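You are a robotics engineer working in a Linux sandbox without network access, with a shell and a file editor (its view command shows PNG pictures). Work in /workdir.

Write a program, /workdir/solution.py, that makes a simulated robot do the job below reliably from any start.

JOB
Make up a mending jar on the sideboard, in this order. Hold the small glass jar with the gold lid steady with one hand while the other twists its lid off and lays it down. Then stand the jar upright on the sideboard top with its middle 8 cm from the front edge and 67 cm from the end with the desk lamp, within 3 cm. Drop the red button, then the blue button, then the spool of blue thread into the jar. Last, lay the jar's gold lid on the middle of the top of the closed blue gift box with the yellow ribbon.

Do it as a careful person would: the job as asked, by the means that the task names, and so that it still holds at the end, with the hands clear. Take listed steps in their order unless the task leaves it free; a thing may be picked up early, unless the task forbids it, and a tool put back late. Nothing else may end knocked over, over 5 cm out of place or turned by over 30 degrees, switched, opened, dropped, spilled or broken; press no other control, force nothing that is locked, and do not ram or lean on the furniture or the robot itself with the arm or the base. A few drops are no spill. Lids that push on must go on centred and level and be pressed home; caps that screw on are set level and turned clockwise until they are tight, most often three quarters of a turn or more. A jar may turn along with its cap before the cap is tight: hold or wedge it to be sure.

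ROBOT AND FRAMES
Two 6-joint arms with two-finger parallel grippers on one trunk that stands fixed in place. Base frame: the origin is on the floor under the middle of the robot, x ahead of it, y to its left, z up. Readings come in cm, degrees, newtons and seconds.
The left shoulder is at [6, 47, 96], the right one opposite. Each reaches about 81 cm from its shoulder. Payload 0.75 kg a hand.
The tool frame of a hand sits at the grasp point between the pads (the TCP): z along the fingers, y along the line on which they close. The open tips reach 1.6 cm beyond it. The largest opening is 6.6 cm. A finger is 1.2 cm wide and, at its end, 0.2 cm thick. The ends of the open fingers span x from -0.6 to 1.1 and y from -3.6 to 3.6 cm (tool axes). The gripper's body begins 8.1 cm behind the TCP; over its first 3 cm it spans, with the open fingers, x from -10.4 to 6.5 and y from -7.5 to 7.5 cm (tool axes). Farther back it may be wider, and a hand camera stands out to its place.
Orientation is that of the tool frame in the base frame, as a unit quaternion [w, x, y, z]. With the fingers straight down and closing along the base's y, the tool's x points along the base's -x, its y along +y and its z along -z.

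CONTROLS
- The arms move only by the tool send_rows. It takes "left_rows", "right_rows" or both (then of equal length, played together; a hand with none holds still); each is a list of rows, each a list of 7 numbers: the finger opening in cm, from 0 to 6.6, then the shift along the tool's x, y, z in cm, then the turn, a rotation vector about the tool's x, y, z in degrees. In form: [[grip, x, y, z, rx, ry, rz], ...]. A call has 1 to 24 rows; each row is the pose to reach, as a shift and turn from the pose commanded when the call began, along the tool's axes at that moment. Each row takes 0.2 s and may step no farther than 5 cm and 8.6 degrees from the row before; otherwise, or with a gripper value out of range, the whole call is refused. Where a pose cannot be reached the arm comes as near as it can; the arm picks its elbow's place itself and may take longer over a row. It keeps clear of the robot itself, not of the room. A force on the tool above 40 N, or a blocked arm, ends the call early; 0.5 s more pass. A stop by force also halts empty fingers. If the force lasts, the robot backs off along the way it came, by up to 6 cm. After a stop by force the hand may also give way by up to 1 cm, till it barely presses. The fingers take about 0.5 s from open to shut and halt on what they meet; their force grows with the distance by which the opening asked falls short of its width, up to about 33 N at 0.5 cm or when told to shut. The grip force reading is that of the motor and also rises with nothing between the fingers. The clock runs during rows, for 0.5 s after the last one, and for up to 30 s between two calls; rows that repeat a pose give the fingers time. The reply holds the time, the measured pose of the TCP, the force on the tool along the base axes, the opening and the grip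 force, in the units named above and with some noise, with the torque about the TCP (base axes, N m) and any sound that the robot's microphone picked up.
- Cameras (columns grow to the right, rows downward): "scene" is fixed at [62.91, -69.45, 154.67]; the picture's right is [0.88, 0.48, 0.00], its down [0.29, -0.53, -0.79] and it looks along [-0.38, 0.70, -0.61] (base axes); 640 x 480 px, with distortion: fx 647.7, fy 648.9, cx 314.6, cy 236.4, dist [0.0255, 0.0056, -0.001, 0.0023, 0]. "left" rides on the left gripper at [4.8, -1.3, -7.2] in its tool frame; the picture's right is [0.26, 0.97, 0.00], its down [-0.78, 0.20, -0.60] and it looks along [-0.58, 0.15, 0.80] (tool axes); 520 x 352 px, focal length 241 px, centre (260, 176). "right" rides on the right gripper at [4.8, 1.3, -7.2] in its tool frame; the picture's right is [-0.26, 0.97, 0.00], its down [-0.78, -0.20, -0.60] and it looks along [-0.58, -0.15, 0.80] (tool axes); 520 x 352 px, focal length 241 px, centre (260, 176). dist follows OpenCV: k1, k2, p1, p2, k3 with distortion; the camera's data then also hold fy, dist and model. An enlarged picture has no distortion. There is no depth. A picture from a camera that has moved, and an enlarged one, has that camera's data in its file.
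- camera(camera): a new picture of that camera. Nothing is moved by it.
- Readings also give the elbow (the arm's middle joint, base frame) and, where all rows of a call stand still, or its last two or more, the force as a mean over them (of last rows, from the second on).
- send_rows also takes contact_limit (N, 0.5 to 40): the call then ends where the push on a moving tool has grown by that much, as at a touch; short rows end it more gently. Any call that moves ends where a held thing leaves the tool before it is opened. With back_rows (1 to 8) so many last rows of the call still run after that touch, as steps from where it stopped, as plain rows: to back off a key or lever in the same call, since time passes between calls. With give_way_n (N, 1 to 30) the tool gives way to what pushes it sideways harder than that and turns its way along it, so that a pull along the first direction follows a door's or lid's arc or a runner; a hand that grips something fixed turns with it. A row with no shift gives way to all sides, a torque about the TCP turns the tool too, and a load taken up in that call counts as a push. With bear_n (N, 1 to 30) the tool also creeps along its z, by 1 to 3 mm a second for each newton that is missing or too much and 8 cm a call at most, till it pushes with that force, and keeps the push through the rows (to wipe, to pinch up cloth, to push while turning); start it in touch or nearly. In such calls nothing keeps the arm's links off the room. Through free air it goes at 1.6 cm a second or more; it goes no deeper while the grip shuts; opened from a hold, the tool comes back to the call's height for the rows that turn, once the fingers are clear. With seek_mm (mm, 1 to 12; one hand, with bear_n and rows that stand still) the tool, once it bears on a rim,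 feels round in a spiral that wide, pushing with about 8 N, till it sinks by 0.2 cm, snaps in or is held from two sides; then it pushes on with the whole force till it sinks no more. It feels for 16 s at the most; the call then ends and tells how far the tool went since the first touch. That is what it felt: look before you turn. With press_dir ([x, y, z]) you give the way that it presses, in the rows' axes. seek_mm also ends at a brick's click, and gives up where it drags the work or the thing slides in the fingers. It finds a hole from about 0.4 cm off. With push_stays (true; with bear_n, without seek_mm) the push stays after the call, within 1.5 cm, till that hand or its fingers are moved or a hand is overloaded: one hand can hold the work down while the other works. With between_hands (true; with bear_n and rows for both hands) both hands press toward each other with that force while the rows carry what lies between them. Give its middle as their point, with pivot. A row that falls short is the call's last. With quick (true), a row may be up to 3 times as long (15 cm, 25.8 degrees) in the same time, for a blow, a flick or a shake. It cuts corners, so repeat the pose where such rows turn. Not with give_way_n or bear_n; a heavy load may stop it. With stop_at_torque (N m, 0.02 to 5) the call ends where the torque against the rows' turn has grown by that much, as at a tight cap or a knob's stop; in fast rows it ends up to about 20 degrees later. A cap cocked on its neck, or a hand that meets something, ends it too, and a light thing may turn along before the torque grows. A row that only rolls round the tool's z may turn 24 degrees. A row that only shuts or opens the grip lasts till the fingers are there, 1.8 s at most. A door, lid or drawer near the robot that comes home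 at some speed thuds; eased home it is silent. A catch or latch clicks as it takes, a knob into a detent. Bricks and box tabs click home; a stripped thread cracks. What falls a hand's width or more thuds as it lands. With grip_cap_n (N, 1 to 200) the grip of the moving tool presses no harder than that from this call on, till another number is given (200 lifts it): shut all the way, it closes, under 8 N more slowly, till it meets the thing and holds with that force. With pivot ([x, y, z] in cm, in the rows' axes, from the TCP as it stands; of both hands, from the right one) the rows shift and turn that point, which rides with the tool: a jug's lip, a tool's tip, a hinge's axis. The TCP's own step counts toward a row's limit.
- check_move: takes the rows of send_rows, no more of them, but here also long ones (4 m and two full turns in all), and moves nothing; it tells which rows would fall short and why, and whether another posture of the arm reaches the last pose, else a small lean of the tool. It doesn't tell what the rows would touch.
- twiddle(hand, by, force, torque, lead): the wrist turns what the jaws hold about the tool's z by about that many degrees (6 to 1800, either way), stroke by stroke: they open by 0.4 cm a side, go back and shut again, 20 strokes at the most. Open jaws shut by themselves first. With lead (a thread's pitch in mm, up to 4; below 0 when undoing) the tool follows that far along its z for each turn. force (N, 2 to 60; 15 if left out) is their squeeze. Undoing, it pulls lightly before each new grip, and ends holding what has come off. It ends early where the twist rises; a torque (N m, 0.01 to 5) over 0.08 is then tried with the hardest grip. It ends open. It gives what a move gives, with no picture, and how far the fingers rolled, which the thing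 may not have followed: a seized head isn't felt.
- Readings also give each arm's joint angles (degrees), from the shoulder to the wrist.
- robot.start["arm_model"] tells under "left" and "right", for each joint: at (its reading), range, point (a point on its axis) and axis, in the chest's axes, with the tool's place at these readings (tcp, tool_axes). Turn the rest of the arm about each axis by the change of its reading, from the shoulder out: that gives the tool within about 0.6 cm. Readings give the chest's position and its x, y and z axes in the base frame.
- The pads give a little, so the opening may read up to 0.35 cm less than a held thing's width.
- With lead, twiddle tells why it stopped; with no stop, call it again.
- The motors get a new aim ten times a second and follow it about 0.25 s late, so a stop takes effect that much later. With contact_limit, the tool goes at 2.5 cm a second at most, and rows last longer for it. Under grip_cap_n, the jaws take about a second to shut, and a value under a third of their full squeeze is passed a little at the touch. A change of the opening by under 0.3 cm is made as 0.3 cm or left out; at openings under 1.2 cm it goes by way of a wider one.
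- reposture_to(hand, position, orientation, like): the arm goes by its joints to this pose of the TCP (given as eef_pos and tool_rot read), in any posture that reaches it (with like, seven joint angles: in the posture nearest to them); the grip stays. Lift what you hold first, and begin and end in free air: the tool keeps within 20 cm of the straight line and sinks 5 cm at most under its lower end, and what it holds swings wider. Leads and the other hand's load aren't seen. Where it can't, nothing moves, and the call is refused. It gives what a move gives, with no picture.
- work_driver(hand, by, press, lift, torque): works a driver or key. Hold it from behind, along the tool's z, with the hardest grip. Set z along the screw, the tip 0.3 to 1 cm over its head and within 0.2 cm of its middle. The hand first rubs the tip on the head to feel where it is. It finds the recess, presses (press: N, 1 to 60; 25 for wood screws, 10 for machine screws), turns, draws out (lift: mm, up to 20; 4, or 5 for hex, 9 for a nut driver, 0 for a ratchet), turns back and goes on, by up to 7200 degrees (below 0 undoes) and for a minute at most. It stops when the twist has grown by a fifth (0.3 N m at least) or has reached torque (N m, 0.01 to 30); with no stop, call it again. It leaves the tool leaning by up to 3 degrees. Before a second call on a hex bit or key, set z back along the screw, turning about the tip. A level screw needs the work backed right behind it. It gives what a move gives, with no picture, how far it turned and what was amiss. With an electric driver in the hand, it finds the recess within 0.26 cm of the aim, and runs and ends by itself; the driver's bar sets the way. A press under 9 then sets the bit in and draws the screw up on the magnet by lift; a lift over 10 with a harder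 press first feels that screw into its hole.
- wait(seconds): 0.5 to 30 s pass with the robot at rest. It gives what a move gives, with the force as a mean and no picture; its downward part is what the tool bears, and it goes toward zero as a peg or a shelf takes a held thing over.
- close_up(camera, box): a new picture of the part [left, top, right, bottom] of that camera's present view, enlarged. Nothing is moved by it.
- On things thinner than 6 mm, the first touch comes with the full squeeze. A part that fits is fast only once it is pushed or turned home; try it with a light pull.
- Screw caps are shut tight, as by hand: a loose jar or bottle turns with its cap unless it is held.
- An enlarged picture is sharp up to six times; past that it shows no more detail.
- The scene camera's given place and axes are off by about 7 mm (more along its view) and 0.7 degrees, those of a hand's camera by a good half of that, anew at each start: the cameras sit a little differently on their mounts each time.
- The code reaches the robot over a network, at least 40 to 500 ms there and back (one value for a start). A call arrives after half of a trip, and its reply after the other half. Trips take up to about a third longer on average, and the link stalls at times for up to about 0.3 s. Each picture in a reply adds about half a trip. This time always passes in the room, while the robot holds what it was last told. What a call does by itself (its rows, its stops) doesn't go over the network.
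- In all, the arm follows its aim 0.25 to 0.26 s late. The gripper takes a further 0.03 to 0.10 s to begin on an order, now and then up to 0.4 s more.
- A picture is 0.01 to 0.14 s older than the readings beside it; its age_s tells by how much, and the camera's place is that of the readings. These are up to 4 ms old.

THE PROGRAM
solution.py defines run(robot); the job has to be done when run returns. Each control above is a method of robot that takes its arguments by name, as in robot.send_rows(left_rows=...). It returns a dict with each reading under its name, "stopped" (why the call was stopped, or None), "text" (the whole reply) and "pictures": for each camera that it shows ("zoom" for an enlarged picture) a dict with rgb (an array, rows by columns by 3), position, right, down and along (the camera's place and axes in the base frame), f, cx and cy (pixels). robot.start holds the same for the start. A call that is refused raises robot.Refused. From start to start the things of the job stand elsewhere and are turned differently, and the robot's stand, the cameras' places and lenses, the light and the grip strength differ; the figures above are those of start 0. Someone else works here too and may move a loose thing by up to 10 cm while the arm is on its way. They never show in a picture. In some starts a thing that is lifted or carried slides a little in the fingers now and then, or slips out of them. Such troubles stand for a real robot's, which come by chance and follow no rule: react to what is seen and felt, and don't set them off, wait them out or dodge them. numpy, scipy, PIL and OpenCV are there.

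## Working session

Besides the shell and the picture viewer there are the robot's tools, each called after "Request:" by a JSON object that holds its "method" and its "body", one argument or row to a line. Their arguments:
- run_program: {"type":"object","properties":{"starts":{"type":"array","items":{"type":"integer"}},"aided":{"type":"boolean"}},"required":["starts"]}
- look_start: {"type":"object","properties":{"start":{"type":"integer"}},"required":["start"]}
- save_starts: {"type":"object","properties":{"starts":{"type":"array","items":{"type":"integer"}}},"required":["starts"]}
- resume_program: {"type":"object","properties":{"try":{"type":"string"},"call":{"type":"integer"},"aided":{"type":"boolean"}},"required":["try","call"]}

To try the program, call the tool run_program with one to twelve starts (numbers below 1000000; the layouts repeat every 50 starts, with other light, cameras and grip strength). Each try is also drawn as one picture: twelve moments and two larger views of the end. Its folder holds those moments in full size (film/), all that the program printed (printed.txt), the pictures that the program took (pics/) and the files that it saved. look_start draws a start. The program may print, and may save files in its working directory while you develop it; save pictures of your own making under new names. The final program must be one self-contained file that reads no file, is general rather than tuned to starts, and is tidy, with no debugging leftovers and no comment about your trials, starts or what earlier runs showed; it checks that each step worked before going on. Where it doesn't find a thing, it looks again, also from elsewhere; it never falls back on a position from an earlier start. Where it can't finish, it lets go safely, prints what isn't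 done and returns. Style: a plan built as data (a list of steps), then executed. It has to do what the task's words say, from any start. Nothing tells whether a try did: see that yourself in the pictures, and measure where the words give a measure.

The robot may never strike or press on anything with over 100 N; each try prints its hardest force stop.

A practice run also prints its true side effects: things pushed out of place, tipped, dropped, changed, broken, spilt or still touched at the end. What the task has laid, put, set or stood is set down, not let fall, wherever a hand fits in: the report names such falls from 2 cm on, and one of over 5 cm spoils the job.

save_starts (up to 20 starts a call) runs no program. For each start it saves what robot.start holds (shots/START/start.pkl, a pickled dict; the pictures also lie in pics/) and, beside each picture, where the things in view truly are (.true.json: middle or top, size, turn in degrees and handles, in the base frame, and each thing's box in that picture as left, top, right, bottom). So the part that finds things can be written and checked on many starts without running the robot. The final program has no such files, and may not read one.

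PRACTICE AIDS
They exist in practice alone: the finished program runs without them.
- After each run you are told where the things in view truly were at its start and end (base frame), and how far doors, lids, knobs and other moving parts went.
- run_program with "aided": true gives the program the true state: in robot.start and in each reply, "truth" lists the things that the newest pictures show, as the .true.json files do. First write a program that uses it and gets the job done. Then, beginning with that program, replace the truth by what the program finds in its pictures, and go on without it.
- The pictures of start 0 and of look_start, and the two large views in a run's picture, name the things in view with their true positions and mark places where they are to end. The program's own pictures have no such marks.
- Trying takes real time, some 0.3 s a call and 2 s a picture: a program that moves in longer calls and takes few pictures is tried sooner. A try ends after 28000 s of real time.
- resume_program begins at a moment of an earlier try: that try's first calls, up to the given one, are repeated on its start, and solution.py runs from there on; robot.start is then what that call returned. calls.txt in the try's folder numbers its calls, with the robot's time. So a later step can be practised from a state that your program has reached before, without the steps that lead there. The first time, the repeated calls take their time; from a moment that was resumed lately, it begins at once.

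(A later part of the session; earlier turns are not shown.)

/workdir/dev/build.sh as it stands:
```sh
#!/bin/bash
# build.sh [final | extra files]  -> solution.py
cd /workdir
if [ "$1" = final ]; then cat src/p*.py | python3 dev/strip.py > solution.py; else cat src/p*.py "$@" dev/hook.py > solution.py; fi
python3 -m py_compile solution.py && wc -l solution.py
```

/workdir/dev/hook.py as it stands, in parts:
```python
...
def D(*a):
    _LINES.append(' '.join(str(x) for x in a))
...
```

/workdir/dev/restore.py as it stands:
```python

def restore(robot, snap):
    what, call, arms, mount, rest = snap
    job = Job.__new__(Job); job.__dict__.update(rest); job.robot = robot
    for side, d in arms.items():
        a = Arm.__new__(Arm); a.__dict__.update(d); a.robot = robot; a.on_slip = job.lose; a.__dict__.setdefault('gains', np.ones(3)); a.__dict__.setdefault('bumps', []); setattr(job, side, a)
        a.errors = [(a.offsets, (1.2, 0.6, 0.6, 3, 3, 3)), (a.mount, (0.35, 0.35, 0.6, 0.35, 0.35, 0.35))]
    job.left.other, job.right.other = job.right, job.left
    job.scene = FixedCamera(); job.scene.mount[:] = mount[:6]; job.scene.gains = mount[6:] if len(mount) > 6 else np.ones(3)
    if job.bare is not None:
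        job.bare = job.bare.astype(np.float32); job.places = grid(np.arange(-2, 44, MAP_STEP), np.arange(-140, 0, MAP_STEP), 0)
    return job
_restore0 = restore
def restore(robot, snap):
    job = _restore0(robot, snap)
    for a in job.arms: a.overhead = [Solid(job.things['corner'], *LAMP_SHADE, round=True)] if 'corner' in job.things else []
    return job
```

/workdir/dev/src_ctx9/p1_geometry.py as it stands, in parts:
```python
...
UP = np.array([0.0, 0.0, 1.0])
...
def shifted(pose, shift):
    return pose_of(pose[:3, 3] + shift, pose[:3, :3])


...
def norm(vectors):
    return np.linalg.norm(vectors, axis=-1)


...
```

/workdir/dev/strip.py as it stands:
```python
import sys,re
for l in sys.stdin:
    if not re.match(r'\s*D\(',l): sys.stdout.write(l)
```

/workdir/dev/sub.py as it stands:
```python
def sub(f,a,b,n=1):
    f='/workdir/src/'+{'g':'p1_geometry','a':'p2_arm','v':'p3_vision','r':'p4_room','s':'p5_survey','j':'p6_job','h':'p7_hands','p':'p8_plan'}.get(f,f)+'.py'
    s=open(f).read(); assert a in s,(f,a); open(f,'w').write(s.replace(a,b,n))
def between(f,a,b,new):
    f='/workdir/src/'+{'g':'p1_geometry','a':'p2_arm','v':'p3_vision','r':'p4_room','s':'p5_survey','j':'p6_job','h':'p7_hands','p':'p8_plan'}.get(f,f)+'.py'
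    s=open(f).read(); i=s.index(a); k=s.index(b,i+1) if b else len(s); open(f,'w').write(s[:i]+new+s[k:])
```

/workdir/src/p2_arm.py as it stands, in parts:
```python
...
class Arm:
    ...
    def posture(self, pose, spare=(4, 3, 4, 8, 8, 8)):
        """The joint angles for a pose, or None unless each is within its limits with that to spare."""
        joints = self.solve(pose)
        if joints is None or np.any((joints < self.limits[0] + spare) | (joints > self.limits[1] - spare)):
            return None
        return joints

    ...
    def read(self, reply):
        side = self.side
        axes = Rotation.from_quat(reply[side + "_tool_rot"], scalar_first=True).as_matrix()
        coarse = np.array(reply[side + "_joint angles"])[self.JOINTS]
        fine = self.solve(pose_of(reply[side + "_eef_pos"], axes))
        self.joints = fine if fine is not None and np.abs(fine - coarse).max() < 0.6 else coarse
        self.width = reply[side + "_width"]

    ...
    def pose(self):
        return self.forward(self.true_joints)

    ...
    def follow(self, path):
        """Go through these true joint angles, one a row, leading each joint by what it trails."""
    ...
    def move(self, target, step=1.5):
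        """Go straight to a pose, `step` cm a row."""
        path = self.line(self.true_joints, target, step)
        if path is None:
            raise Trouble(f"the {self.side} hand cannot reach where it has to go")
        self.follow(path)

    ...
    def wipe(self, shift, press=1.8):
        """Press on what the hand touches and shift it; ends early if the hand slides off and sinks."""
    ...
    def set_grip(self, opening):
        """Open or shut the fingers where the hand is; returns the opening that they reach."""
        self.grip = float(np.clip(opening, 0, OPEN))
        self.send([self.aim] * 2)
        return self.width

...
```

```bash
cd /workdir; cp -r src dev/src_ctx10; cat dev/sub.py; cat dev/resume.sh; grep -n "^==" runs/050_start264/dbg.txt runs/050_start114/dbg.txt runs/050_start463/dbg.txt | grep -i "red"; cat dev/hook.py
```

```text
def sub(f,a,b,n=1):
    f='/workdir/src/'+{'g':'p1_geometry','a':'p2_arm','v':'p3_vision','r':'p4_room','s':'p5_survey','j':'p6_job','h':'p7_hands','p':'p8_plan'}.get(f,f)+'.py'
    s=open(f).read(); assert a in s,(f,a); open(f,'w').write(s.replace(a,b,n))
def between(f,a,b,new):
    f='/workdir/src/'+{'g':'p1_geometry','a':'p2_arm','v':'p3_vision','r':'p4_room','s':'p5_survey','j':'p6_job','h':'p7_hands','p':'p8_plan'}.get(f,f)+'.py'
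    s=open(f).read(); i=s.index(a); k=s.index(b,i+1) if b else len(s); open(f,'w').write(s[:i]+new+s[k:])
#!/bin/bash
# resume.sh run call -> solution.py that goes on from the snapshot taken at that call
cd /workdir
python3 - "$1" "$2" <<'P'
import sys,pickle,zlib,base64
snap=[s for s in pickle.load(open(f'runs/{sys.argv[1]}/snaps.pkl','rb')) if s[1]==int(sys.argv[2])][0]
blob=base64.b64encode(zlib.compress(pickle.dumps(snap))).decode()
open('dev/_res.py','w').write(open('dev/restore.py').read()+f"""
CALL0 = {snap[1]}
def run(robot):
    import pickle,zlib,base64
    snap = pickle.loads(zlib.decompress(base64.b64decode('{blob}')))
    execute(restore(robot, snap), PLAN[[p[0] for p in PLAN].index(snap[0]):])
""")
P
dev/build.sh dev/_res.py $3
runs/050_start264/dbg.txt:90:== drop the red button into the jar 132
runs/050_start264/dbg.txt:106:== drop the red button into the jar 151
runs/050_start264/dbg.txt:110:== drop the red button into the jar 152
runs/050_start264/dbg.txt:116:== drop the red button into the jar 157
runs/050_start114/dbg.txt:90:== drop the red button into the jar 131
runs/050_start114/dbg.txt:107:== drop the red button into the jar 151
runs/050_start114/dbg.txt:113:== drop the red button into the jar 158
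runs/050_start463/dbg.txt:87:== drop the red button into the jar 128
runs/050_start463/dbg.txt:103:== drop the red button into the jar 147
runs/050_start463/dbg.txt:110:== drop the red button into the jar 155


# ---- DEV ONLY
import pickle as _pickle, time as _time, traceback as _tb
np.set_printoptions(precision=2, suppress=True, linewidth=200)
class _Rec:
    def __init__(s, robot):
        s._r = robot; s.start = robot.start; s.Refused = robot.Refused; s.log = []; s.truth = {}
        s._note(robot.start)
    def _note(s, r):
        for t in r.get('truth') or []:
            s.truth.setdefault(t['name'], []).append(t)
    def __getattr__(s, name):
        f = getattr(s._r, name)
        def g(**kw):
            r = f(**kw); s.log.append((name, kw, r)); s._note(r)
            if r.get('stopped'): D('STOP', len(s.log), name, r['stopped'])
            return r
        return g
_LINES = []
def D(*a):
    _LINES.append(' '.join(str(x) for x in a))
_run = run
def run(robot):
    rec = _Rec(robot); t = _time.process_time()
    globals()['REC'] = rec
    try:
        _run(rec)
    except Exception:
        D(_tb.format_exc()); print(_tb.format_exc()[-200:])
    finally:
        D('cpu', round(_time.process_time() - t), 'calls', len(rec.log))
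        open('dbg.txt', 'w').write('\n'.join(_LINES) + '\n')
        _pickle.dump((robot.start, rec.log), open('rec.pkl', 'wb')); _pickle.dump(_SNAPS, open('snaps.pkl', 'wb'))
def TRUTH(name):
    key = {'red button': 'coat button', 'blue button': 'coat button', 'spool': 'thread spool', 'lid': 'small honey jar lid', 'jar': 'small honey jar', 'closed jar': 'small honey jar', 'gift box': 'gift box'}[name]
    for _, _, r in REC.log[::-1]:
        if r.get('pictures'):
            return [(t['centre'][:2], t['foot_top_z'][0], t['tilt']) for t in r.get('truth') or [] if t['name'] == key]

_SNAPS = []
def SNAP(job, what):
    import copy
    arms = {a.side: {k: v for k, v in a.__dict__.items() if k not in ('robot', 'other', 'errors', 'on_slip', 'overhead')} for a in (job.left, job.right)}
    rest = {k: v for k, v in job.__dict__.items() if k not in ('robot', 'left', 'right', 'scene', 'places')}
    if rest['bare'] is not None: rest['bare'] = rest['bare'].astype(np.float16)
    _SNAPS.append(copy.deepcopy((what, len(REC.log) + globals().get('CALL0', 0), arms, np.r_[job.scene.mount, job.scene.gains], rest)))
    return _SNAPS[-1][1]
```

```bash
cd /workdir; python3 - <<'EOF'
exec(open('dev/sub.py').read())
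between('a','    def wipe(','    def set_grip(','''    def wipe(self, shift, press=2.8):
        """Press on what the hand touches and shift it; ends early if the hand slides off and sinks."""
        start, shares = self.pose, np.linspace(0, 1, int(norm(shift) / 0.5) + 2)[1:]
        path = [self.posture(shifted(start, share * shift), 1) for share in shares]
        path = list(takewhile(lambda joints: joints is not None, path))
        self.move(shifted(start, -press * UP), 0.5)  # from here on the push is kept, as a sag is
        for first in range(0, len(path), 6):
            self.follow(path[first:first + 6])
            D('wiped', self.pose[:3, 3] - start[:3, 3], shift)
            if self.pose[2, 3] < start[2, 3] - 0.4:
                break
        self.move(shifted(self.pose, (press + 0.3) * UP), 0.6)

''')
EOF
dev/build.sh
```

```text
2080 solution.py
```

Request:
{"method": "run_program", "body": {
  "starts": [264,114,463,314],
  "aided": true
}}

```text
start 264: the program ran to its end; ended at 814 s after 429 calls; force stops 2, the hardest at 40 N; side effects: none; picture: runs/051_start264/film.png
truly, at the start (base frame, cm): small honey jar middle [45.0, 13.0, 95.5], turned -90.0 degrees; sideboard top top [49.8, -4.0, 80.0], turned -90.0 degrees; coat button middle [55.0, 8.8, 80.2], turned -142.0 degrees; jar small top [45.0, 13.0, 92.7], turned -90.0 degrees; coat button middle [31.7, -14.2, 80.2], turned 97.0 degrees; thread spool middle [36.0, -8.1, 82.1], turned 66.0 degrees; small honey jar lid middle [45.0, 13.0, 98.2], turned -90.0 degrees; gift box lid middle [45.0, 13.0, 89.7], turned -90.0 degrees; fifty pence till key middle [41.0, -46.4, 93.4], slid to -0.0 (shut 0.0, open 0.4); one pound fifty till key middle [41.0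, -52.0, 93.4], slid to -0.0 (shut 0.0, open 0.4); twenty pence till key middle [41.0, -40.8, 93.4], slid to -0.0 (shut 0.0, open 0.4); clear till key middle [41.0, -57.6, 93.4], slid to -0.0 (shut 0.0, open 0.4); cash till key middle [41.0, -63.2, 93.4], slid to -0.0 (shut 0.0, open 0.4); shop till middle [48.0, -52.0, 90.2], turned -90.0 degrees; till drawer middle [42.6, -52.0, 83.2], slid to 0.0 (shut 0.0, open 15.0); gift box middle [45.0, 13.0, 84.8], turned -90.0 degrees
truly, at the end (base frame, cm): small honey jar middle [37.2, -0.9, 83.2], turned -60.0 degrees; sideboard top top [49.8, -4.0, 80.0], turned -90.0 degrees; jar small top [37.2, -0.9, 80.4], turned -60.0 degrees; coat button middle [31.7, -14.2, 80.2], turned 97.0 degrees; thread spool middle [36.0, -8.1, 82.1], turned 66.0 degrees; small honey jar lid middle [42.6, -21.3, 80.8], turned -170.0 degrees; gift box lid middle [44.4, 13.7, 89.7], turned -85.0 degrees; twenty pence till key middle [41.0, -40.8, 93.4], slid to -0.0 (shut 0.0, open 0.4); fifty pence till key middle [41.0, -46.4, 93.4], slid to -0.0 (shut 0.0, open 0.4); one pound fifty till key middle [41.0, -52.0, 93.4], slid to -0.0 (shut 0.0, open 0.4); coin middle [34.0, -28.0, 80.1], turned -90.0 degrees; coin middle [36.0, -24.0, 80.1], turned -90.0 degrees; coin middle [34.0, -20.0, 80.1], turned -90.0 degrees; coin middle [36.0, -16.0, 80.1], turned -90.0 degrees
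truly, parts that move: fifty pence till key slides from 0 (shut) to 4 (open) mm: -0 at the start, -0 to -0 on the way, -0 at the end; one pound fifty till key slides from 0 (shut) to 4 (open) mm: -0 at the start, -0 to -0 on the way, -0 at the end; twenty pence till key slides from 0 (shut) to 4 (open) mm: -0 at the start, -0 to -0 on the way, -0 at the end; clear till key slides from 0 (shut) to 4 (open) mm: -0 at the start, -0 to -0 on the way, -0 at the end; cash till key slides from 0 (shut) to 4 (open) mm: -0 at the start, -0 to -0 on the way, -0 at the end; till drawer slides from 0 (shut) to 150 (open) mm: 0 at the start, 0 to 0 on the way, 0 at the end; desk lamp switch slides from 0 (shut) to 2 (open) mm: -0 at the start, -0 to -0 on the way, -0 at the end; cash box key turns from 0 (shut) to 90 (open) degrees: 0 at the start, 0 to 0 on the way, 0 at the end
drop the red button into the jar: the left hand cannot reach where it has to go
drop the red button into the jar: the left hand cannot reach where it has to go
drop the red button into the jar: the left hand was stopped on its way
drop the red button into the jar: the left hand was stopped on its way
drop the red button into the jar: the red button is not where it was
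drop the red button into the jar: the red button is nowhere to be seen
drop the red button into the jar: the red button is nowhere to be seen
Not done: drop the red button into the jar; drop the blue button into the jar; drop the spool into the jar; lay the lid on the gift box; draw the hands clear

start 114: the program ran to its end; ended at 549 s after 250 calls; force stops 0; side effects: coat button is still touched; picture: runs/051_start114/film.png
truly, at the start (base frame, cm): small honey jar middle [45.0, 13.0, 95.5], turned -90.0 degrees; sideboard top top [49.8, -4.0, 80.0], turned -90.0 degrees; coat button middle [55.0, 8.8, 80.2], turned -142.0 degrees; jar small top [45.0, 13.0, 92.7], turned -90.0 degrees; coat button middle [31.7, -14.2, 80.2], turned 97.0 degrees; thread spool middle [36.0, -8.1, 82.1], turned 66.0 degrees; small honey jar lid middle [45.0, 13.0, 98.2], turned -90.0 degrees; gift box lid middle [45.0, 13.0, 89.7], turned -90.0 degrees; fifty pence till key middle [41.0, -46.4, 93.4], slid to -0.0 (shut 0.0, open 0.4); one pound fifty till key middle [41.0, -52.0, 93.4], slid to -0.0 (shut 0.0, open 0.4); twenty pence till key middle [41.0, -40.8, 93.4], slid to -0.0 (shut 0.0, open 0.4); clear till key middle [41.0, -57.6, 93.4], slid to -0.0 (shut 0.0, open 0.4); cash till key middle [41.0, -63.2, 93.4], slid to -0.0 (shut 0.0, open 0.4); shop till middle [48.0, -52.0, 90.2], turned -90.0 degrees; till drawer middle [42.6, -52.0, 83.2], slid to 0.0 (shut 0.0, open 15.0); gift box middle [45.0, 13.0, 84.8], turned -90.0 degrees
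truly, at the end (base frame, cm): small honey jar middle [37.0, -1.3, 83.2], turned -110.0 degrees; sideboard top top [49.8, -4.0, 80.0], turned -90.0 degrees; coat button middle [15.4, 31.8, 113.4], turned -9.0 degrees; jar small top [37.0, -1.3, 80.4], turned -110.0 degrees; coat button middle [31.7, -14.2, 80.2], turned 97.0 degrees; thread spool middle [36.0, -8.1, 82.1], turned 66.0 degrees; small honey jar lid middle [42.6, -23.4, 80.8], turned 129.0 degrees; gift box lid middle [45.0, 13.0, 89.7], turned -90.0 degrees; twenty pence till key middle [41.0, -40.8, 93.4], slid to -0.0 (shut 0.0, open 0.4); fifty pence till key middle [41.0, -46.4, 93.4], slid to -0.0 (shut 0.0, open 0.4); one pound fifty till key middle [41.0, -52.0, 93.4], slid to -0.0 (shut 0.0, open 0.4); coin middle [34.0, -28.0, 80.1], turned -90.0 degrees; coin middle [36.0, -24.0, 80.1], turned -90.0 degrees; coin middle [34.0, -20.0, 80.1], turned -90.0 degrees; clear till key middle [41.0, -57.6, 93.4], slid to -0.0 (shut 0.0, open 0.4); coin middle [36.0, -16.0, 80.1], turned -90.0 degrees
truly, parts that move: fifty pence till key slides from 0 (shut) to 4 (open) mm: -0 at the start, -0 to -0 on the way, -0 at the end; one pound fifty till key slides from 0 (shut) to 4 (open) mm: -0 at the start, -0 to -0 on the way, -0 at the end; twenty pence till key slides from 0 (shut) to 4 (open) mm: -0 at the start, -0 to -0 on the way, -0 at the end; clear till key slides from 0 (shut) to 4 (open) mm: -0 at the start, -0 to -0 on the way, -0 at the end; cash till key slides from 0 (shut) to 4 (open) mm: -0 at the start, -0 to -0 on the way, -0 at the end; till drawer slides from 0 (shut) to 150 (open) mm: 0 at the start, 0 to 0 on the way, 0 at the end; cash box key turns from 0 (shut) to 90 (open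) degrees: 0 at the start, 0 to 0 on the way, 0 at the end; cash box lid turns from 0 (shut) to 105 (open) degrees: -0 at the start, -0 to -0 on the way, -0 at the end
drop the red button into the jar: the left hand cannot reach where it has to go
drop the red button into the jar: the left hand cannot reach where it has to go
drop the red button into the jar: the left hand cannot reach where it has to go
drop the red button into the jar: the left hand cannot reach where it has to go
drop the red button into the jar: the left hand cannot reach where it has to go
drop the red button into the jar: no hand can get at the red button
drop the red button into the jar: no hand can get at the red button
Not done: drop the red button into the jar; drop the blue button into the jar; drop the spool into the jar; lay the lid on the gift box; draw the hands clear

start 463: the program ran to its end; ended at 700 s after 358 calls; force stops 1, the hardest at 40 N; side effects: none; picture: runs/051_start463/film.png
truly, at the start (base frame, cm): small honey jar middle [40.0, 8.0, 95.5], turned -90.0 degrees; sideboard top top [44.8, -9.0, 80.0], turned -90.0 degrees; coat button middle [51.2, 3.9, 80.2], turned -180.0 degrees; jar small top [40.0, 8.0, 92.7], turned -90.0 degrees; coat button middle [36.1, -13.2, 80.2], turned 41.0 degrees; thread spool middle [26.0, -13.6, 82.1], turned 66.0 degrees; small honey jar lid middle [40.0, 8.0, 98.2], turned -90.0 degrees; gift box lid middle [40.0, 8.0, 89.7], turned -90.0 degrees; twenty pence till key middle [36.0, -45.8, 93.4], slid to -0.0 (shut 0.0, open 0.4); fifty pence till key middle [36.0, -51.4, 93.4], slid to -0.0 (shut 0.0, open 0.4); one pound fifty till key middle [36.0, -57.0, 93.4], slid to -0.0 (shut 0.0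, open 0.4); clear till key middle [36.0, -62.6, 93.4], slid to -0.0 (shut 0.0, open 0.4); cash till key middle [36.0, -68.2, 93.4], slid to -0.0 (shut 0.0, open 0.4); shop till middle [43.0, -57.0, 90.2], turned -90.0 degrees; till drawer middle [37.6, -57.0, 83.2], slid to 0.0 (shut 0.0, open 15.0); gift box middle [40.0, 8.0, 84.8], turned -90.0 degrees
truly, at the end (base frame, cm): small honey jar middle [31.9, -6.1, 83.2], turned -107.0 degrees; sideboard top top [44.8, -9.0, 80.0], turned -90.0 degrees; coat button middle [32.2, -6.7, 80.6], turned 179.0 degrees; jar small top [31.9, -6.1, 80.4], turned -107.0 degrees; coat button middle [31.9, -6.4, 81.1], turned 43.0 degrees; thread spool middle [31.7, -6.0, 83.5], turned 65.0 degrees; small honey jar lid middle [40.2, 8.3, 92.9], turned -116.0 degrees; gift box lid middle [40.1, 8.1, 89.7], turned -90.0 degrees; twenty pence till key middle [36.0, -45.8, 93.4], slid to -0.0 (shut 0.0, open 0.4); fifty pence till key middle [36.0, -51.4, 93.4], slid to -0.0 (shut 0.0, open 0.4); coin middle [29.0, -33.0, 80.1], turned -90.0 degrees; coin middle [29.0, -25.0, 80.1], turned -90.0 degrees; coin middle [31.0, -29.0, 80.1], turned -90.0 degrees; coin middle [31.0, -21.0, 80.1], turned -90.0 degrees; cash box key middle [43.9, -18.1, 83.6], turned to 0.0 degrees (shut 0.0, open 90.0); desk lamp middle [45.0, 49.1, 102.8], turned -91.0 degrees
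truly, parts that move: twenty pence till key slides from 0 (shut) to 4 (open) mm: -0 at the start, -0 to -0 on the way, -0 at the end; fifty pence till key slides from 0 (shut) to 4 (open) mm: -0 at the start, -0 to -0 on the way, -0 at the end; one pound fifty till key slides from 0 (shut) to 4 (open) mm: -0 at the start, -0 to -0 on the way, -0 at the end; clear till key slides from 0 (shut) to 4 (open) mm: -0 at the start, -0 to -0 on the way, -0 at the end; cash till key slides from 0 (shut) to 4 (open) mm: -0 at the start, -0 to -0 on the way, -0 at the end; till drawer slides from 0 (shut) to 150 (open) mm: 0 at the start, 0 to 0 on the way, 0 at the end; cash box key turns from 0 (shut) to 90 (open) degrees: 0 at the start, 0 to 0 on the way, 0 at the end; desk lamp switch slides from 0 (shut) to 2 (open) mm: -0 at the start, -0 to -0 on the way, -0 at the end
drop the red button into the jar: the red button is not where it was
drop the red button into the jar: the red button is not where it was
drop the red button into the jar: the left hand was stopped on its way
drop the red button into the jar: the fingers have missed the red button

start 314: the program ran to its end; ended at 553 s after 354 calls; force stops 0; side effects: none; picture: runs/051_start314/film.png
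truly, at the start (base frame, cm): small honey jar middle [45.0, 13.0, 95.5], turned -90.0 degrees; sideboard top top [49.8, -4.0, 80.0], turned -90.0 degrees; coat button middle [55.0, 8.8, 80.2], turned -142.0 degrees; jar small top [45.0, 13.0, 92.7], turned -90.0 degrees; coat button middle [31.7, -14.2, 80.2], turned 97.0 degrees; thread spool middle [36.0, -8.1, 82.1], turned 66.0 degrees; small honey jar lid middle [45.0, 13.0, 98.2], turned -90.0 degrees; gift box lid middle [45.0, 13.0, 89.7], turned -90.0 degrees; fifty pence till key middle [41.0, -46.4, 93.4], slid to -0.0 (shut 0.0, open 0.4); one pound fifty till key middle [41.0, -52.0, 93.4], slid to -0.0 (shut 0.0, open 0.4); twenty pence till key middle [41.0, -40.8, 93.4], slid to -0.0 (shut 0.0, open 0.4); clear till key middle [41.0, -57.6, 93.4], slid to -0.0 (shut 0.0, open 0.4); cash till key middle [41.0, -63.2, 93.4], slid to -0.0 (shut 0.0, open 0.4); shop till middle [48.0, -52.0, 90.2], turned -90.0 degrees; till drawer middle [42.6, -52.0, 83.2], slid to 0.0 (shut 0.0, open 15.0); gift box middle [45.0, 13.0, 84.8], turned -90.0 degrees
truly, at the end (base frame, cm): small honey jar middle [37.0, -1.2, 83.2], turned -50.0 degrees; sideboard top top [49.8, -4.0, 80.0], turned -90.0 degrees; coat button middle [37.1, -1.3, 80.6], turned -127.0 degrees; jar small top [37.0, -1.2, 80.4], turned -50.0 degrees; coat button middle [37.1, -1.2, 81.1], turned 98.0 degrees; thread spool middle [37.0, -1.8, 83.5], turned 56.0 degrees; small honey jar lid middle [45.3, 12.6, 92.9], turned 80.0 degrees; gift box lid middle [44.7, 13.0, 89.7], turned -89.0 degrees; twenty pence till key middle [41.0, -40.8, 93.4], slid to -0.0 (shut 0.0, open 0.4); fifty pence till key middle [41.0, -46.4, 93.4],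 slid to -0.0 (shut 0.0, open 0.4); one pound fifty till key middle [41.0, -52.0, 93.4], slid to -0.0 (shut 0.0, open 0.4); coin middle [34.0, -28.0, 80.1], turned -90.0 degrees; coin middle [36.0, -24.0, 80.1], turned -90.0 degrees; coin middle [34.0, -20.0, 80.1], turned -90.0 degrees; clear till key middle [41.0, -57.6, 93.4], slid to -0.0 (shut 0.0, open 0.4); coin middle [36.0, -16.0, 80.1], turned -90.0 degrees
truly, parts that move: fifty pence till key slides from 0 (shut) to 4 (open) mm: -0 at the start, -0 to -0 on the way, -0 at the end; one pound fifty till key slides from 0 (shut) to 4 (open) mm: -0 at the start, -0 to -0 on the way, -0 at the end; twenty pence till key slides from 0 (shut) to 4 (open) mm: -0 at the start, -0 to -0 on the way, -0 at the end; clear till key slides from 0 (shut) to 4 (open) mm: -0 at the start, -0 to -0 on the way, -0 at the end; cash till key slides from 0 (shut) to 4 (open) mm: -0 at the start, -0 to -0 on the way, -0 at the end; till drawer slides from 0 (shut) to 150 (open) mm: 0 at the start, 0 to 0 on the way, 0 at the end; cash box key turns from 0 (shut) to 90 (open) degrees: 0 at the start, 0 to 0 on the way, 0 at the end; cash box lid turns from 0 (shut) to 105 (open) degrees: -0 at the start, -0 to -0 on the way, -0 at the end
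drop the red button into the jar: the left hand cannot reach where it has to go
drop the red button into the jar: no hand can get at the red button
```

```bash
cd /workdir; for r in 051_start264 051_start114 051_start463 051_start314; do echo == $r; awk '/== drop the red/{f=1} /== drop the blue/{f=0} f' runs/$r/dbg.txt | grep -v -E "settle|  level|leaning" | cut -c1-190 | head -60; done
```

```text
== 051_start264
== drop the red button into the jar 145
touch plan ('left', array([-0.23, -0.75, -0.63]), np.float64(0.5135170340957123), np.float64(0.8657962775758208)) -inf
travel right [ 16.31 -32.27 113.98] 1 0.8 [ 55. -31. 103.   0. 108.  -0.]
travel left [56.43 12.16 87.91] 23 -0.2 [19. 60. 41. 54. 81. 32.]
spot red button [55.43  8.6  80.  ] [0.26 0.04 0.  ] 0.35 [([55.0, 8.8], 80.0, 0), ([31.7, -14.2], 80.0, 0)]
spot red button [55.48  8.52 80.  ] [ 0.04 -0.08  0.  ] 0.32 [([55.0, 8.8], 80.0, 0)]
   touch 0.35 [-0.06 -0.07 -0.09]
TROUBLE the left hand cannot reach where it has to go 160
== drop the red button into the jar 160
touch plan ('left', array([-0.22, -0.76, -0.62]), np.float64(0.5865616851873918), np.float64(0.8598592454371237)) -inf
travel left [56.62 12.15 87.92] 1 0.0 [19. 59. 43. 55. 79. 30.]
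spot red button [55.35  8.62 80.  ] [-0.13  0.09  0.  ] 0.47 [([54.9, 8.8], 80.0, 0)]
spot red button [55.33  8.56 80.  ] [-0.02 -0.05  0.  ] 0.27 [([54.9, 8.8], 80.0, 0)]
   touch 0.35 [ 0.   -0.11 -0.07]
TROUBLE the left hand cannot reach where it has to go 173
== drop the red button into the jar 173
touch plan ('left', array([-0.21, -0.76, -0.62]), np.float64(0.47689704690208146), np.float64(0.7900711841092609)) -inf
travel left [57.15 14.84 85.99] 1 0.0 [17. 60. 45. 53. 80. 32.]
spot red button [55.33  8.79 80.  ] [0.   0.22 0.  ] 0.84 [([54.9, 8.9], 80.0, 0)]
spot red button [55.37  8.83 80.  ] [0.04 0.04 0.  ] 0.54 [([54.9, 8.9], 80.0, 0)]
   touch 0.35 [ 0.14 -0.02 -0.08]
wiped [ 0.12  2.07 -0.04] [ 1.84 10.85  0.  ]
wiped [ 0.69  5.33 -0.47] [ 1.84 10.85  0.  ]
spot red button [54.96 11.63 80.  ] [-1.15 -4.13  0.  ] 0.76 [([54.5, 11.8], 80.0, 0)]
touch plan ('left', array([-0.3 , -0.7 , -0.65]), np.float64(1.4135724000350338), np.float64(1.1474811517022172)) -inf
travel left [55.88 17.82 85.93] 5 -0.2 [ 14.  53.  60.  55.  76. 163.]
spot red button [54.99 11.87 80.  ] [0.03 0.24 0.  ] 0.76 [([54.5, 11.8], 80.0, 0)]
spot red button [55.01 11.9  80.  ] [0.02 0.03 0.  ] 0.61 [([54.5, 11.8], 80.0, 0)]
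   touch 0.35 [-0.14 -0.01 -0.19]
   touch 0.75 [-0.09 -0.1  -0.21]
STOP 215 send_rows stopped in row 6 (left hand): the force on the tool passed its limit at 40 N (the readings are from after the stop); the commanded pose is now the measured one
TROUBLE the left hand was stopped on its way 216
== drop the red button into the jar 216
touch plan ('left', array([-0.26, -0.67, -0.69]), np.float64(1.0780761215988837), np.float64(0.8289009671171621)) -inf
travel left [56.39 14.92 88.17] 43 -0.1 [18. 59. 40. 47. 86. 47.]
spot red button [55.1 11.7 80. ] [ 0.09 -0.2   0.  ] 0.43 [([54.7, 11.9], 80.0, 0)]
spot red button [55.1  11.69 80.  ] [ 0.   -0.01  0.  ] 0.26 [([54.7, 11.9], 80.0, 0)]
   touch 0.35 [ 0.12 -0.12 -0.05]
wiped [-0.2   1.51 -0.47] [1.16 8.53 0.  ]
spot red button [53.51 13.64 80.  ] [-1.77 -0.96  0.  ] 0.59 [([53.1, 13.8], 80.0, 0)]
touch plan ('left', array([-0.25, -0.75, -0.61]), np.float64(0.5467529569657082), np.float64(0.5399499426092029)) -inf
travel left [56.32 19.11 86.06] 18 -0.2 [ 13.  57.  50.  52.  85. -31.]
spot red button [53.46 13.68 80.  ] [-0.04  0.05  0.  ] 0.56 [([53.1, 13.8], 80.0, 0)]
spot red button [53.53 13.57 80.  ] [ 0.06 -0.11  0.  ] 0.29 [([53.1, 13.8], 80.0, 0)]
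   touch 0.35 [ 0.03  0.02 -0.17]
   touch 0.75 [ 0.17 -0.05 -0.19]
STOP 259 send_rows stopped in row 6 (left hand): the force on the tool passed its limit at 40 N (the readings are from after the stop); the commanded pose is now the measured one
TROUBLE the left hand was stopped on its way 260
== drop the red button into the jar 260
touch plan ('left', array([-0.37, -0.76, -0.54]), np.float64(0.84126100765468), np.float64(0.9729035617212547)) -inf
travel left [55.4  17.07 88.07] 1 0.0 [ 14.  62.  41.  57.  93. -95.]
spot red button [53.58 13.97 80.  ] [0.06 0.4  0.  ] 0.45 [([53.2, 13.8], 80.0, 0)]
spot red button [53.86 13.58 80.  ] [ 0.28 -0.39  0.  ] 0.18 [([53.2, 13.8], 80.0, 0)]
TROUBLE the red button is not where it was 270
== drop the red button into the jar 270
travel left [ 16.31  32.25 113.98] 43 -1.0 [ 55. -31. 103.   0. 108.  -0.]
travel right [ 31.35  -7.37 106.  ] 1 2.5 [57. 23. 57.  0. 99.  2.]
spot jar [37.23 -1.14 80.  ] [-0.01 -0.02  0.  ] 1.0 [([37.2, -0.9], 80.0, 0)]
in jar red button 0.0
travel right [ 35.7  -18.57 106.  ] 1 2.5 [ 36.   2.  90.  17.  77. -57.]
== 051_start114
== drop the red button into the jar 125
touch plan ('left', array([-0.21, -0.76, -0.62]), np.float64(0.4407676984401503), np.float64(0.7778907041133545)) -inf
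travel right [ 16.34 -32.28 113.99] 1 0.7 [ 55. -31. 103.   0. 108.   0.]
travel left [56.57 12.12 87.93] 23 -0.2 [20. 60. 41. 54. 81. 32.]
spot red button [55.42  8.69 80.  ] [0.1  0.15 0.  ] 0.37 [([55.0, 8.8], 80.0, 0)]
spot red button [55.42  8.58 80.  ] [ 0.   -0.11  0.  ] 0.32 [([55.0, 8.8], 80.0, 0), ([31.7, -14.2], 80.0, 0)]
   touch 0.35 [ 0.03 -0.04 -0.2 ]
   touch 0.75 [ 0.07 -0.06 -0.23]
TROUBLE the left hand cannot reach where it has to go 143
== drop the red button into the jar 143
touch plan ('left', array([-0.23, -0.75, -0.62]), np.float64(0.5983044779600988), np.float64(0.8614094843155253)) -inf
travel left [56.66 12.14 87.94] 1 0.0 [20. 60. 41. 54. 81. 32.]
spot red button [55.43  8.75 80.  ] [0.01 0.17 0.  ] 0.39 [([55.0, 8.9], 80.0, 0), ([31.7, -14.2], 80.0, 0)]
spot red button [55.41  8.79 80.  ] [-0.01  0.04  0.  ] 0.27 [([55.0, 8.9], 80.0, 0), ([31.7, -14.2], 80.0, 0)]
   touch 0.35 [ 0.07 -0.09 -0.19]
   touch 0.75 [ 0.11 -0.12 -0.21]
TROUBLE the left hand cannot reach where it has to go 156
== drop the red button into the jar 156
touch plan ('left', array([-0.22, -0.74, -0.63]), np.float64(0.6752971175963154), np.float64(0.8619025226949143)) -inf
travel left [56.63 12.36 87.94] 1 0.0 [19. 59. 42. 54. 80. 33.]
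spot red button [55.39  8.86 80.  ] [-0.03  0.07  0.  ] 0.49 [([55.0, 9.0], 80.0, 0), ([31.7, -14.2], 80.0, 0)]
spot red button [55.32  8.88 80.  ] [-0.06  0.02  0.  ] 0.29 [([55.0, 9.0], 80.0, 0), ([31.7, -14.2], 80.0, 0)]
   touch 0.35 [ 0.06 -0.11 -0.18]
   touch 0.75 [ 0.11 -0.15 -0.21]
TROUBLE the left hand cannot reach where it has to go 169
== drop the red button into the jar 169
touch plan ('left', array([-0.25, -0.71, -0.66]), np.float64(0.7156802395937096), np.float64(1.148705427640434)) -inf
travel left [56.79 14.67 86.65] 28 -0.2 [  18.   61.   40.   49.   84. -156.]
spot red button [55.31  9.4  80.  ] [-0.02  0.51  0.  ] 0.61 [([54.8, 9.2], 80.0, 0), ([31.7, -14.2], 80.0, 0)]
spot red button [55.34  9.3  80.  ] [ 0.03 -0.09  0.  ] 0.37 [([54.8, 9.2], 80.0, 0), ([31.7, -14.2], 80.0, 0)]
   touch 0.35 [0.15 0.02 0.13]
wiped [ 0.26  2.66 -0.91] [ 2.88 13.3   0.  ]
spot red button [54.86 10.77 80.  ] [-0.8  -1.83  0.  ] 0.44 [([54.4, 10.2], 80.0, 0), ([31.7, -14.2], 80.0, 0)]
touch plan ('left', array([-0.24, -0.69, -0.68]), np.float64(0.8099518059202487), np.float64(0.7996855631211639)) -inf
travel left [57.02 16.23 86.31] 5 -0.0 [ 16.  60.  41.  49.  85. 160.]
spot red button [54.83 10.24 80.  ] [-0.02 -0.53  0.  ] 0.7 [([54.4, 10.2], 80.0, 0), ([31.7, -14.2], 80.0, 0)]
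spot red button [54.92 10.35 80.  ] [0.08 0.12 0.  ] 0.42 [([54.4, 10.2], 80.0, 0), ([31.7, -14.2], 80.0, 0)]
   touch 0.35 [-0.13 -0.11 -0.26]
   touch 0.75 [ 0.23 -0.26 -0.33]
TROUBLE the left hand cannot reach where it has to go 208
== drop the red button into the jar 208
touch plan ('left', array([-0.29, -0.73, -0.62]), np.float64(1.1028044222900393), np.float64(1.1535109584788277)) -inf
travel left [56.77 16.03 86.25] 9 -0.3 [  16.   62.   39.   53.   87. -153.]
spot red button [55.11 10.29 80.  ] [ 0.19 -0.07  0.  ] 0.25 [([54.4, 10.3], 80.0, 0), ([31.7, -14.2], 80.0, 0)]
spot red button [55.   10.63 80.  ] [-0.11  0.34  0.  ] 0.35 [([54.4, 10.3], 80.0, 0), ([31.7, -14.2], 80.0, 0)]
   touch 0.35 [ 0.13 -0.12 -0.2 ]
   touch 0.75 [ 0.09 -0.1  -0.27]
TROUBLE the left hand cannot reach where it has to go 222
== drop the red button into the jar 222
touch plan ('left', array([-0.24, -0.7 , -0.68]), np.float64(0.8572599983857945), np.float64(0.8015881976940729)) -inf
travel left [57.13 16.09 86.32] 31 0.0 [ 17.  61.  41.  49.  85. 158.]
spot red button [54.54 10.49 80.  ] [-0.46 -0.13  0.  ] 0.85 [([54.1, 10.5], 80.0, 0), ([31.7, -14.2], 80.0, 0)]
spot red button [54.63 10.62 80.  ] [0.09 0.12 0.  ] 0.43 [([54.1, 10.5], 80.0, 0), ([31.7, -14.2], 80.0, 0)]
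   touch 0.35 [-0.04 -0.09 -0.25]
   touch 0.75 [ 0.09 -0.17 -0.31]
wiped [-0.27  2.11 -0.1 ] [0.19 9.59 0.  ]
wiped [ 0.06  5.79 -0.1 ] [0.19 9.59 0.  ]
wiped [ 0.02  8.68 -0.11] [0.19 9.59 0.  ]
wiped [ 0.13  9.57 -0.13] [0.19 9.59 0.  ]
spot red button [47.29 15.75 80.  ] [-7.39 -5.46  0.  ] 0.29 [([54.0, 21.3], 87.2, 11), ([31.7, -14.2], 80.0, 0)]
== 051_start463
== drop the red button into the jar 127
touch plan ('left', array([-0.24, -0.62, -0.74]), np.float64(1.6608504137411837), np.float64(0.9939977367315596)) -inf
travel right [ 16.32 -32.26 114.01] 1 0.7 [ 55. -31. 104.  -0. 108.   0.]
travel left [52.3   9.05 87.32] 45 -0.6 [  27.   54.   48.   43.   77. -151.]
spot red button [51.03  4.33 80.  ] [0.13 0.29 0.  ] 0.53 [([51.2, 3.9], 80.0, 0), ([36.1, -13.2], 80.0, 0)]
spot red button [51.06  4.17 80.  ] [ 0.03 -0.16  0.  ] 0.19 [([51.2, 3.9], 80.0, 0), ([36.1, -13.2], 80.0, 0)]
TROUBLE the red button is not where it was 140
== drop the red button into the jar 140
travel left [ 16.32  32.26 114.01] 28 -0.3 [ 55. -31. 103.  -0. 108.  -0.]
travel right [ 27.13 -10.31 106.  ] 1 2.5 [60. 13. 74.  0. 94.  2.]
spot jar [31.6  -6.13 80.  ] [-0.01  0.05  0.  ] 1.0 [([31.9, -6.1], 80.0, 0)]
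in jar red button 0.0
travel right [ 30.51 -23.46 106.  ] 1 2.5 [ 34. -11. 105.  18.  77. -62.]
spot jar [31.71 -6.22 80.  ] [ 0.11 -0.09  0.  ] 1.0 [([31.9, -6.1], 80.0, 0)]
in jar red button 0.0
travel right [ 23.82  -2.26 106.  ] 1 2.5 [ 72.  21.  62.  -8.  91. 113.]
spot jar [31.68 -5.99 80.  ] [-0.03  0.23  0.  ] 1.0 [([31.9, -6.1], 80.0, 0)]
in jar red button 0.0
travel right [ 16.32 -32.26 114.01] 1 2.5 [ 55. -31. 104.   0. 108.   0.]
travel left [ 39.57  13.79 106.  ] 83 -0.2 [ 45.  24.  57.  -0. 100.   1.]
travel left [ 46.29  20.35 106.  ] 1 0.0 [ 27.  15.  72.  16.  80. -52.]
travel left [ 36.96   8.09 106.  ] 1 0.0 [ 55.  24.  56.  -8.  93. 110.]
recognise red button [50.98  4.02 80.  ] [0. 0. 1.] [1.   0.   1.   0.13] [([51.2, 3.9], 80.0, 0), ([36.1, -13.2], 80.0, 0)]
touch plan ('left', array([-0.23, -0.63, -0.74]), np.float64(1.6052495675307816), np.float64(0.9747006675620987)) -inf
travel left [52.32  9.14 87.25] 15 -0.2 [  26.   54.   50.   44.   76. -151.]
spot red button [51.02  4.51 80.  ] [0.04 0.49 0.  ] 0.61 [([51.2, 3.9], 80.0, 0), ([36.1, -13.2], 80.0, 0)]
spot red button [51.13  4.24 80.  ] [ 0.11 -0.27  0.  ] 0.25 [([51.2, 3.9], 80.0, 0), ([36.1, -13.2], 80.0, 0)]
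TROUBLE the red button is not where it was 178
== drop the red button into the jar 178
travel left [ 16.32  32.26 114.01] 7 -0.3 [ 55. -31. 103.  -0. 108.  -0.]
travel right [ 27.2  -10.12 106.  ] 1 2.5 [60. 13. 73. -0. 94.  2.]
spot jar [31.6  -6.12 80.  ] [-0.08 -0.13  0.  ] 1.0 [([31.9, -6.1], 80.0, 0)]
in jar red button 0.0
travel right [ 30.6  -23.27 106.  ] 1 2.5 [ 34. -11. 104.  18.  76. -61.]
spot jar [31.71 -6.21 80.  ] [ 0.11 -0.08  0.  ] 1.0 [([31.9, -6.1], 80.0, 0)]
in jar red button 0.0
travel right [ 23.88  -2.08 106.  ] 1 2.5 [ 72.  21.  61.  -8.  91. 113.]
spot jar [31.68 -5.99 80.  ] [-0.03  0.22  0.  ] 1.0 [([31.9, -6.1], 80.0, 0)]
in jar red button 0.0
travel right [ 16.32 -32.26 114.01] 1 2.5 [ 55. -31. 104.   0. 108.  -0.]
travel left [ 39.63  13.84 106.  ] 83 -0.2 [ 45.  24.  57.  -0. 100.   1.]
travel left [ 46.33  20.41 106.  ] 1 0.0 [ 27.  15.  72.  16.  80. -52.]
travel left [ 37.03   8.14 106.  ] 1 0.0 [ 55.  24.  56.  -8.  93. 110.]
recognise red button [50.97  4.03 80.  ] [0. 0. 1.] [1.   0.12 0.94 0.17] [([51.2, 3.9], 80.0, 0), ([36.1, -13.2], 80.0, 0)]
touch plan ('left', array([-0.23, -0.63, -0.74]), np.float64(1.5939129774222474), np.float64(0.9624917227892016)) -inf
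travel left [52.26  9.13 87.27] 16 -0.1 [  26.   53.   51.   44.   76. -152.]
spot red button [51.05  4.44 80.  ] [0.08 0.41 0.  ] 0.65 [([51.2, 3.9], 80.0, 0), ([36.1, -13.2], 80.0, 0)]
spot red button [51.08  4.57 80.  ] [0.03 0.12 0.  ] 0.35 [([51.2, 3.9], 80.0, 0), ([36.1, -13.2], 80.0, 0)]
   touch 0.35 [ 0.04 -0.03 -0.24]
   touch 0.75 [ 0.15 -0.2  -0.29]
wiped [ 0.79  1.27 -0.06] [3.6 5.7 0. ]
wiped [ 3.04  4.86 -0.09] [3.6 5.7 0. ]
wiped [ 3.55  5.75 -0.09] [3.6 5.7 0. ]
STOP 225 send_rows stopped in row 4 (left hand): the force on the tool passed its limit at 40 N (the readings are from after the stop); the commanded pose is now the measured one
TROUBLE the left hand was stopped on its way 226
== drop the red button into the jar 226
pick red button ('left', array([55.05, 11.82, 81.75]), np.float64(28.0), 4.4, np.float64(1.5), np.float64(1.11), array([0., 0., 1.]))
travel left [55.05 11.82 88.75] 1 -0.0 [ 27.  54.  40.  28.  80. -82.]
spot red button [54.75 11.4  80.  ] [-0.25 -0.25  0.  ] 0.86 [([55.1, 11.1], 80.0, 0), ([36.1, -13.2], 80.0, 0)]
spot red button [54.76 11.59 80.  ] [0.01 0.19 0.  ] 0.7 [([55.1, 11.1], 80.0, 0), ([36.1, -13.2], 80.0, 0)]
== 051_start314
== drop the red button into the jar 130
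touch plan ('left', array([-0.21, -0.77, -0.61]), np.float64(0.4607297436276623), np.float64(0.7901490043937245)) -inf
travel right [ 16.31 -32.27 113.98] 1 0.9 [ 55. -31. 103.   0. 108.  -0.]
travel left [56.6  12.12 87.91] 23 -0.2 [19. 60. 42. 54. 80. 31.]
spot red button [55.47  8.57 80.  ] [0.06 0.06 0.  ] 0.34 [([55.0, 8.8], 80.0, 0)]
spot red button [55.45  8.54 80.  ] [-0.01 -0.03  0.  ] 0.24 [([55.0, 8.8], 80.0, 0), ([31.7, -14.2], 80.0, 0)]
   touch 0.35 [ 0.13  0.08 -0.11]
   touch 0.75 [ 0.28 -0.13 -0.11]
TROUBLE the left hand cannot reach where it has to go 150
== drop the red button into the jar 150
touch plan ('left', array([-0.22, -0.75, -0.62]), np.float64(0.5385837304699637), np.float64(0.8582133758373058)) -inf
TROUBLE no hand can get at the red button 150
== drop the red button into the jar 150
touch plan ('left', array([-0.21, -0.75, -0.63]), np.float64(0.7126365771911002), np.float64(0.8050535840549119)) -inf
travel left [57.28 14.45 85.95] 1 0.0 [17. 60. 44. 54. 80. 28.]
spot red button [55.37  8.96 80.  ] [-0.09  0.42  0.  ] 0.77 [([54.9, 9.1], 80.0, 0), ([31.7, -14.2], 80.0, 0)]
spot red button [55.39  8.97 80.  ] [0.03 0.01 0.  ] 0.41 [([54.9, 9.1], 80.0, 0), ([31.7, -14.2], 80.0, 0)]
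   touch 0.35 [ 0.36 -0.04  0.33]
wiped [-0.53  2.74 -1.14] [-0.22  9.7   0.  ]
spot red button [53.45 12.21 80.  ] [-1.77 -0.07  0.  ] 0.78 [([53.0, 12.4], 80.0, 0), ([31.7, -14.2], 80.0, 0)]
touch plan ('left', array([-0.31, -0.73, -0.61]), np.float64(0.695670036242718), np.float64(0.7677878205040926)) -inf
travel left [56.47 17.52 86.09] 9 -0.3 [ 15.  63.  40.  52.  89. -39.]
spot red button [53.41 12.12 80.  ] [-0.04 -0.09  0.  ] 0.43 [([53.0, 12.4], 80.0, 0), ([31.7, -14.2], 80.0, 0)]
spot red button [53.4  12.12 80.  ] [-0.01  0.01  0.  ] 0.43 [([53.0, 12.4], 80.0, 0), ([31.7, -14.2], 80.0, 0)]
   touch 0.35 [ 0.2  -0.18  0.24]
wiped [ 0.34  2.04 -0.32] [1.79 6.03 0.  ]
wiped [ 1.44  5.44 -0.36] [1.79 6.03 0.  ]
wiped [ 1.8   6.25 -0.34] [1.79 6.03 0.  ]
spot red button [54.89 19.37 80.  ] [-0.43  0.25  0.  ] 0.93 [([54.4, 19.5], 80.0, 0), ([31.7, -14.2], 80.0, 0)]
pick red button ('left', array([55.24, 19.87, 81.53]), np.float64(20.0), 4.4, np.float64(1.3), np.float64(1.07), array([0.1 , 0.14, 0.98]))
travel left [55.94 20.87 88.43] 1 -0.3 [21. 54. 40. 19. 92. 76.]
spot red button [54.93 19.32 80.  ] [ 0.04 -0.05  0.  ] 1.0 [([54.4, 19.5], 80.0, 0), ([31.7, -14.2], 80.0, 0)]
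spot red button [54.9 19.3 80. ] [-0.03 -0.02  0.  ] 1.0 [([54.4, 19.5], 80.0, 0), ([31.7, -14.2], 80.0, 0)]
   touch 0.35 [ 0.12 -0.04  0.2 ]
width 2.65 [ 0.04 -0.04  0.07]
lift [0.61 0.35 2.  ] [0. 0. 0. 0.]
grasp red button [ 0.   -0.    0.04] 0.0 0.63 [55.55 19.5  81.73] [([55.1, 19.8], 81.8, 0), ([31.7, -14.2], 80.0, 0)]
release red button (array([37.38, -0.85, 89.64]), np.float64(1.8), np.float64(0.45), array([0.09, 0.33, 0.94]))
travel left [37.38 -0.85 89.64] 3 -0.1 [ 51.  40.  64.  18.  66. 120.]
grasp red button [ 0.01  0.02 -0.02] 0.0 0.63 [37.16 -1.61 87.83] [([36.9, -1.6], 87.7, 1), ([31.7, -14.2], 80.0, 0)]
spot jar [37.28 -1.26 80.  ] [0.07 0.21 0.  ] 0.52 [([37.0, -1.2], 80.0, 0)]
spot jar [37.3  -1.25 80.  ] [0.01 0.   0.  ] 0.9 [([37.0, -1.2], 80.0, 0)]
in jar red button 0.524
```

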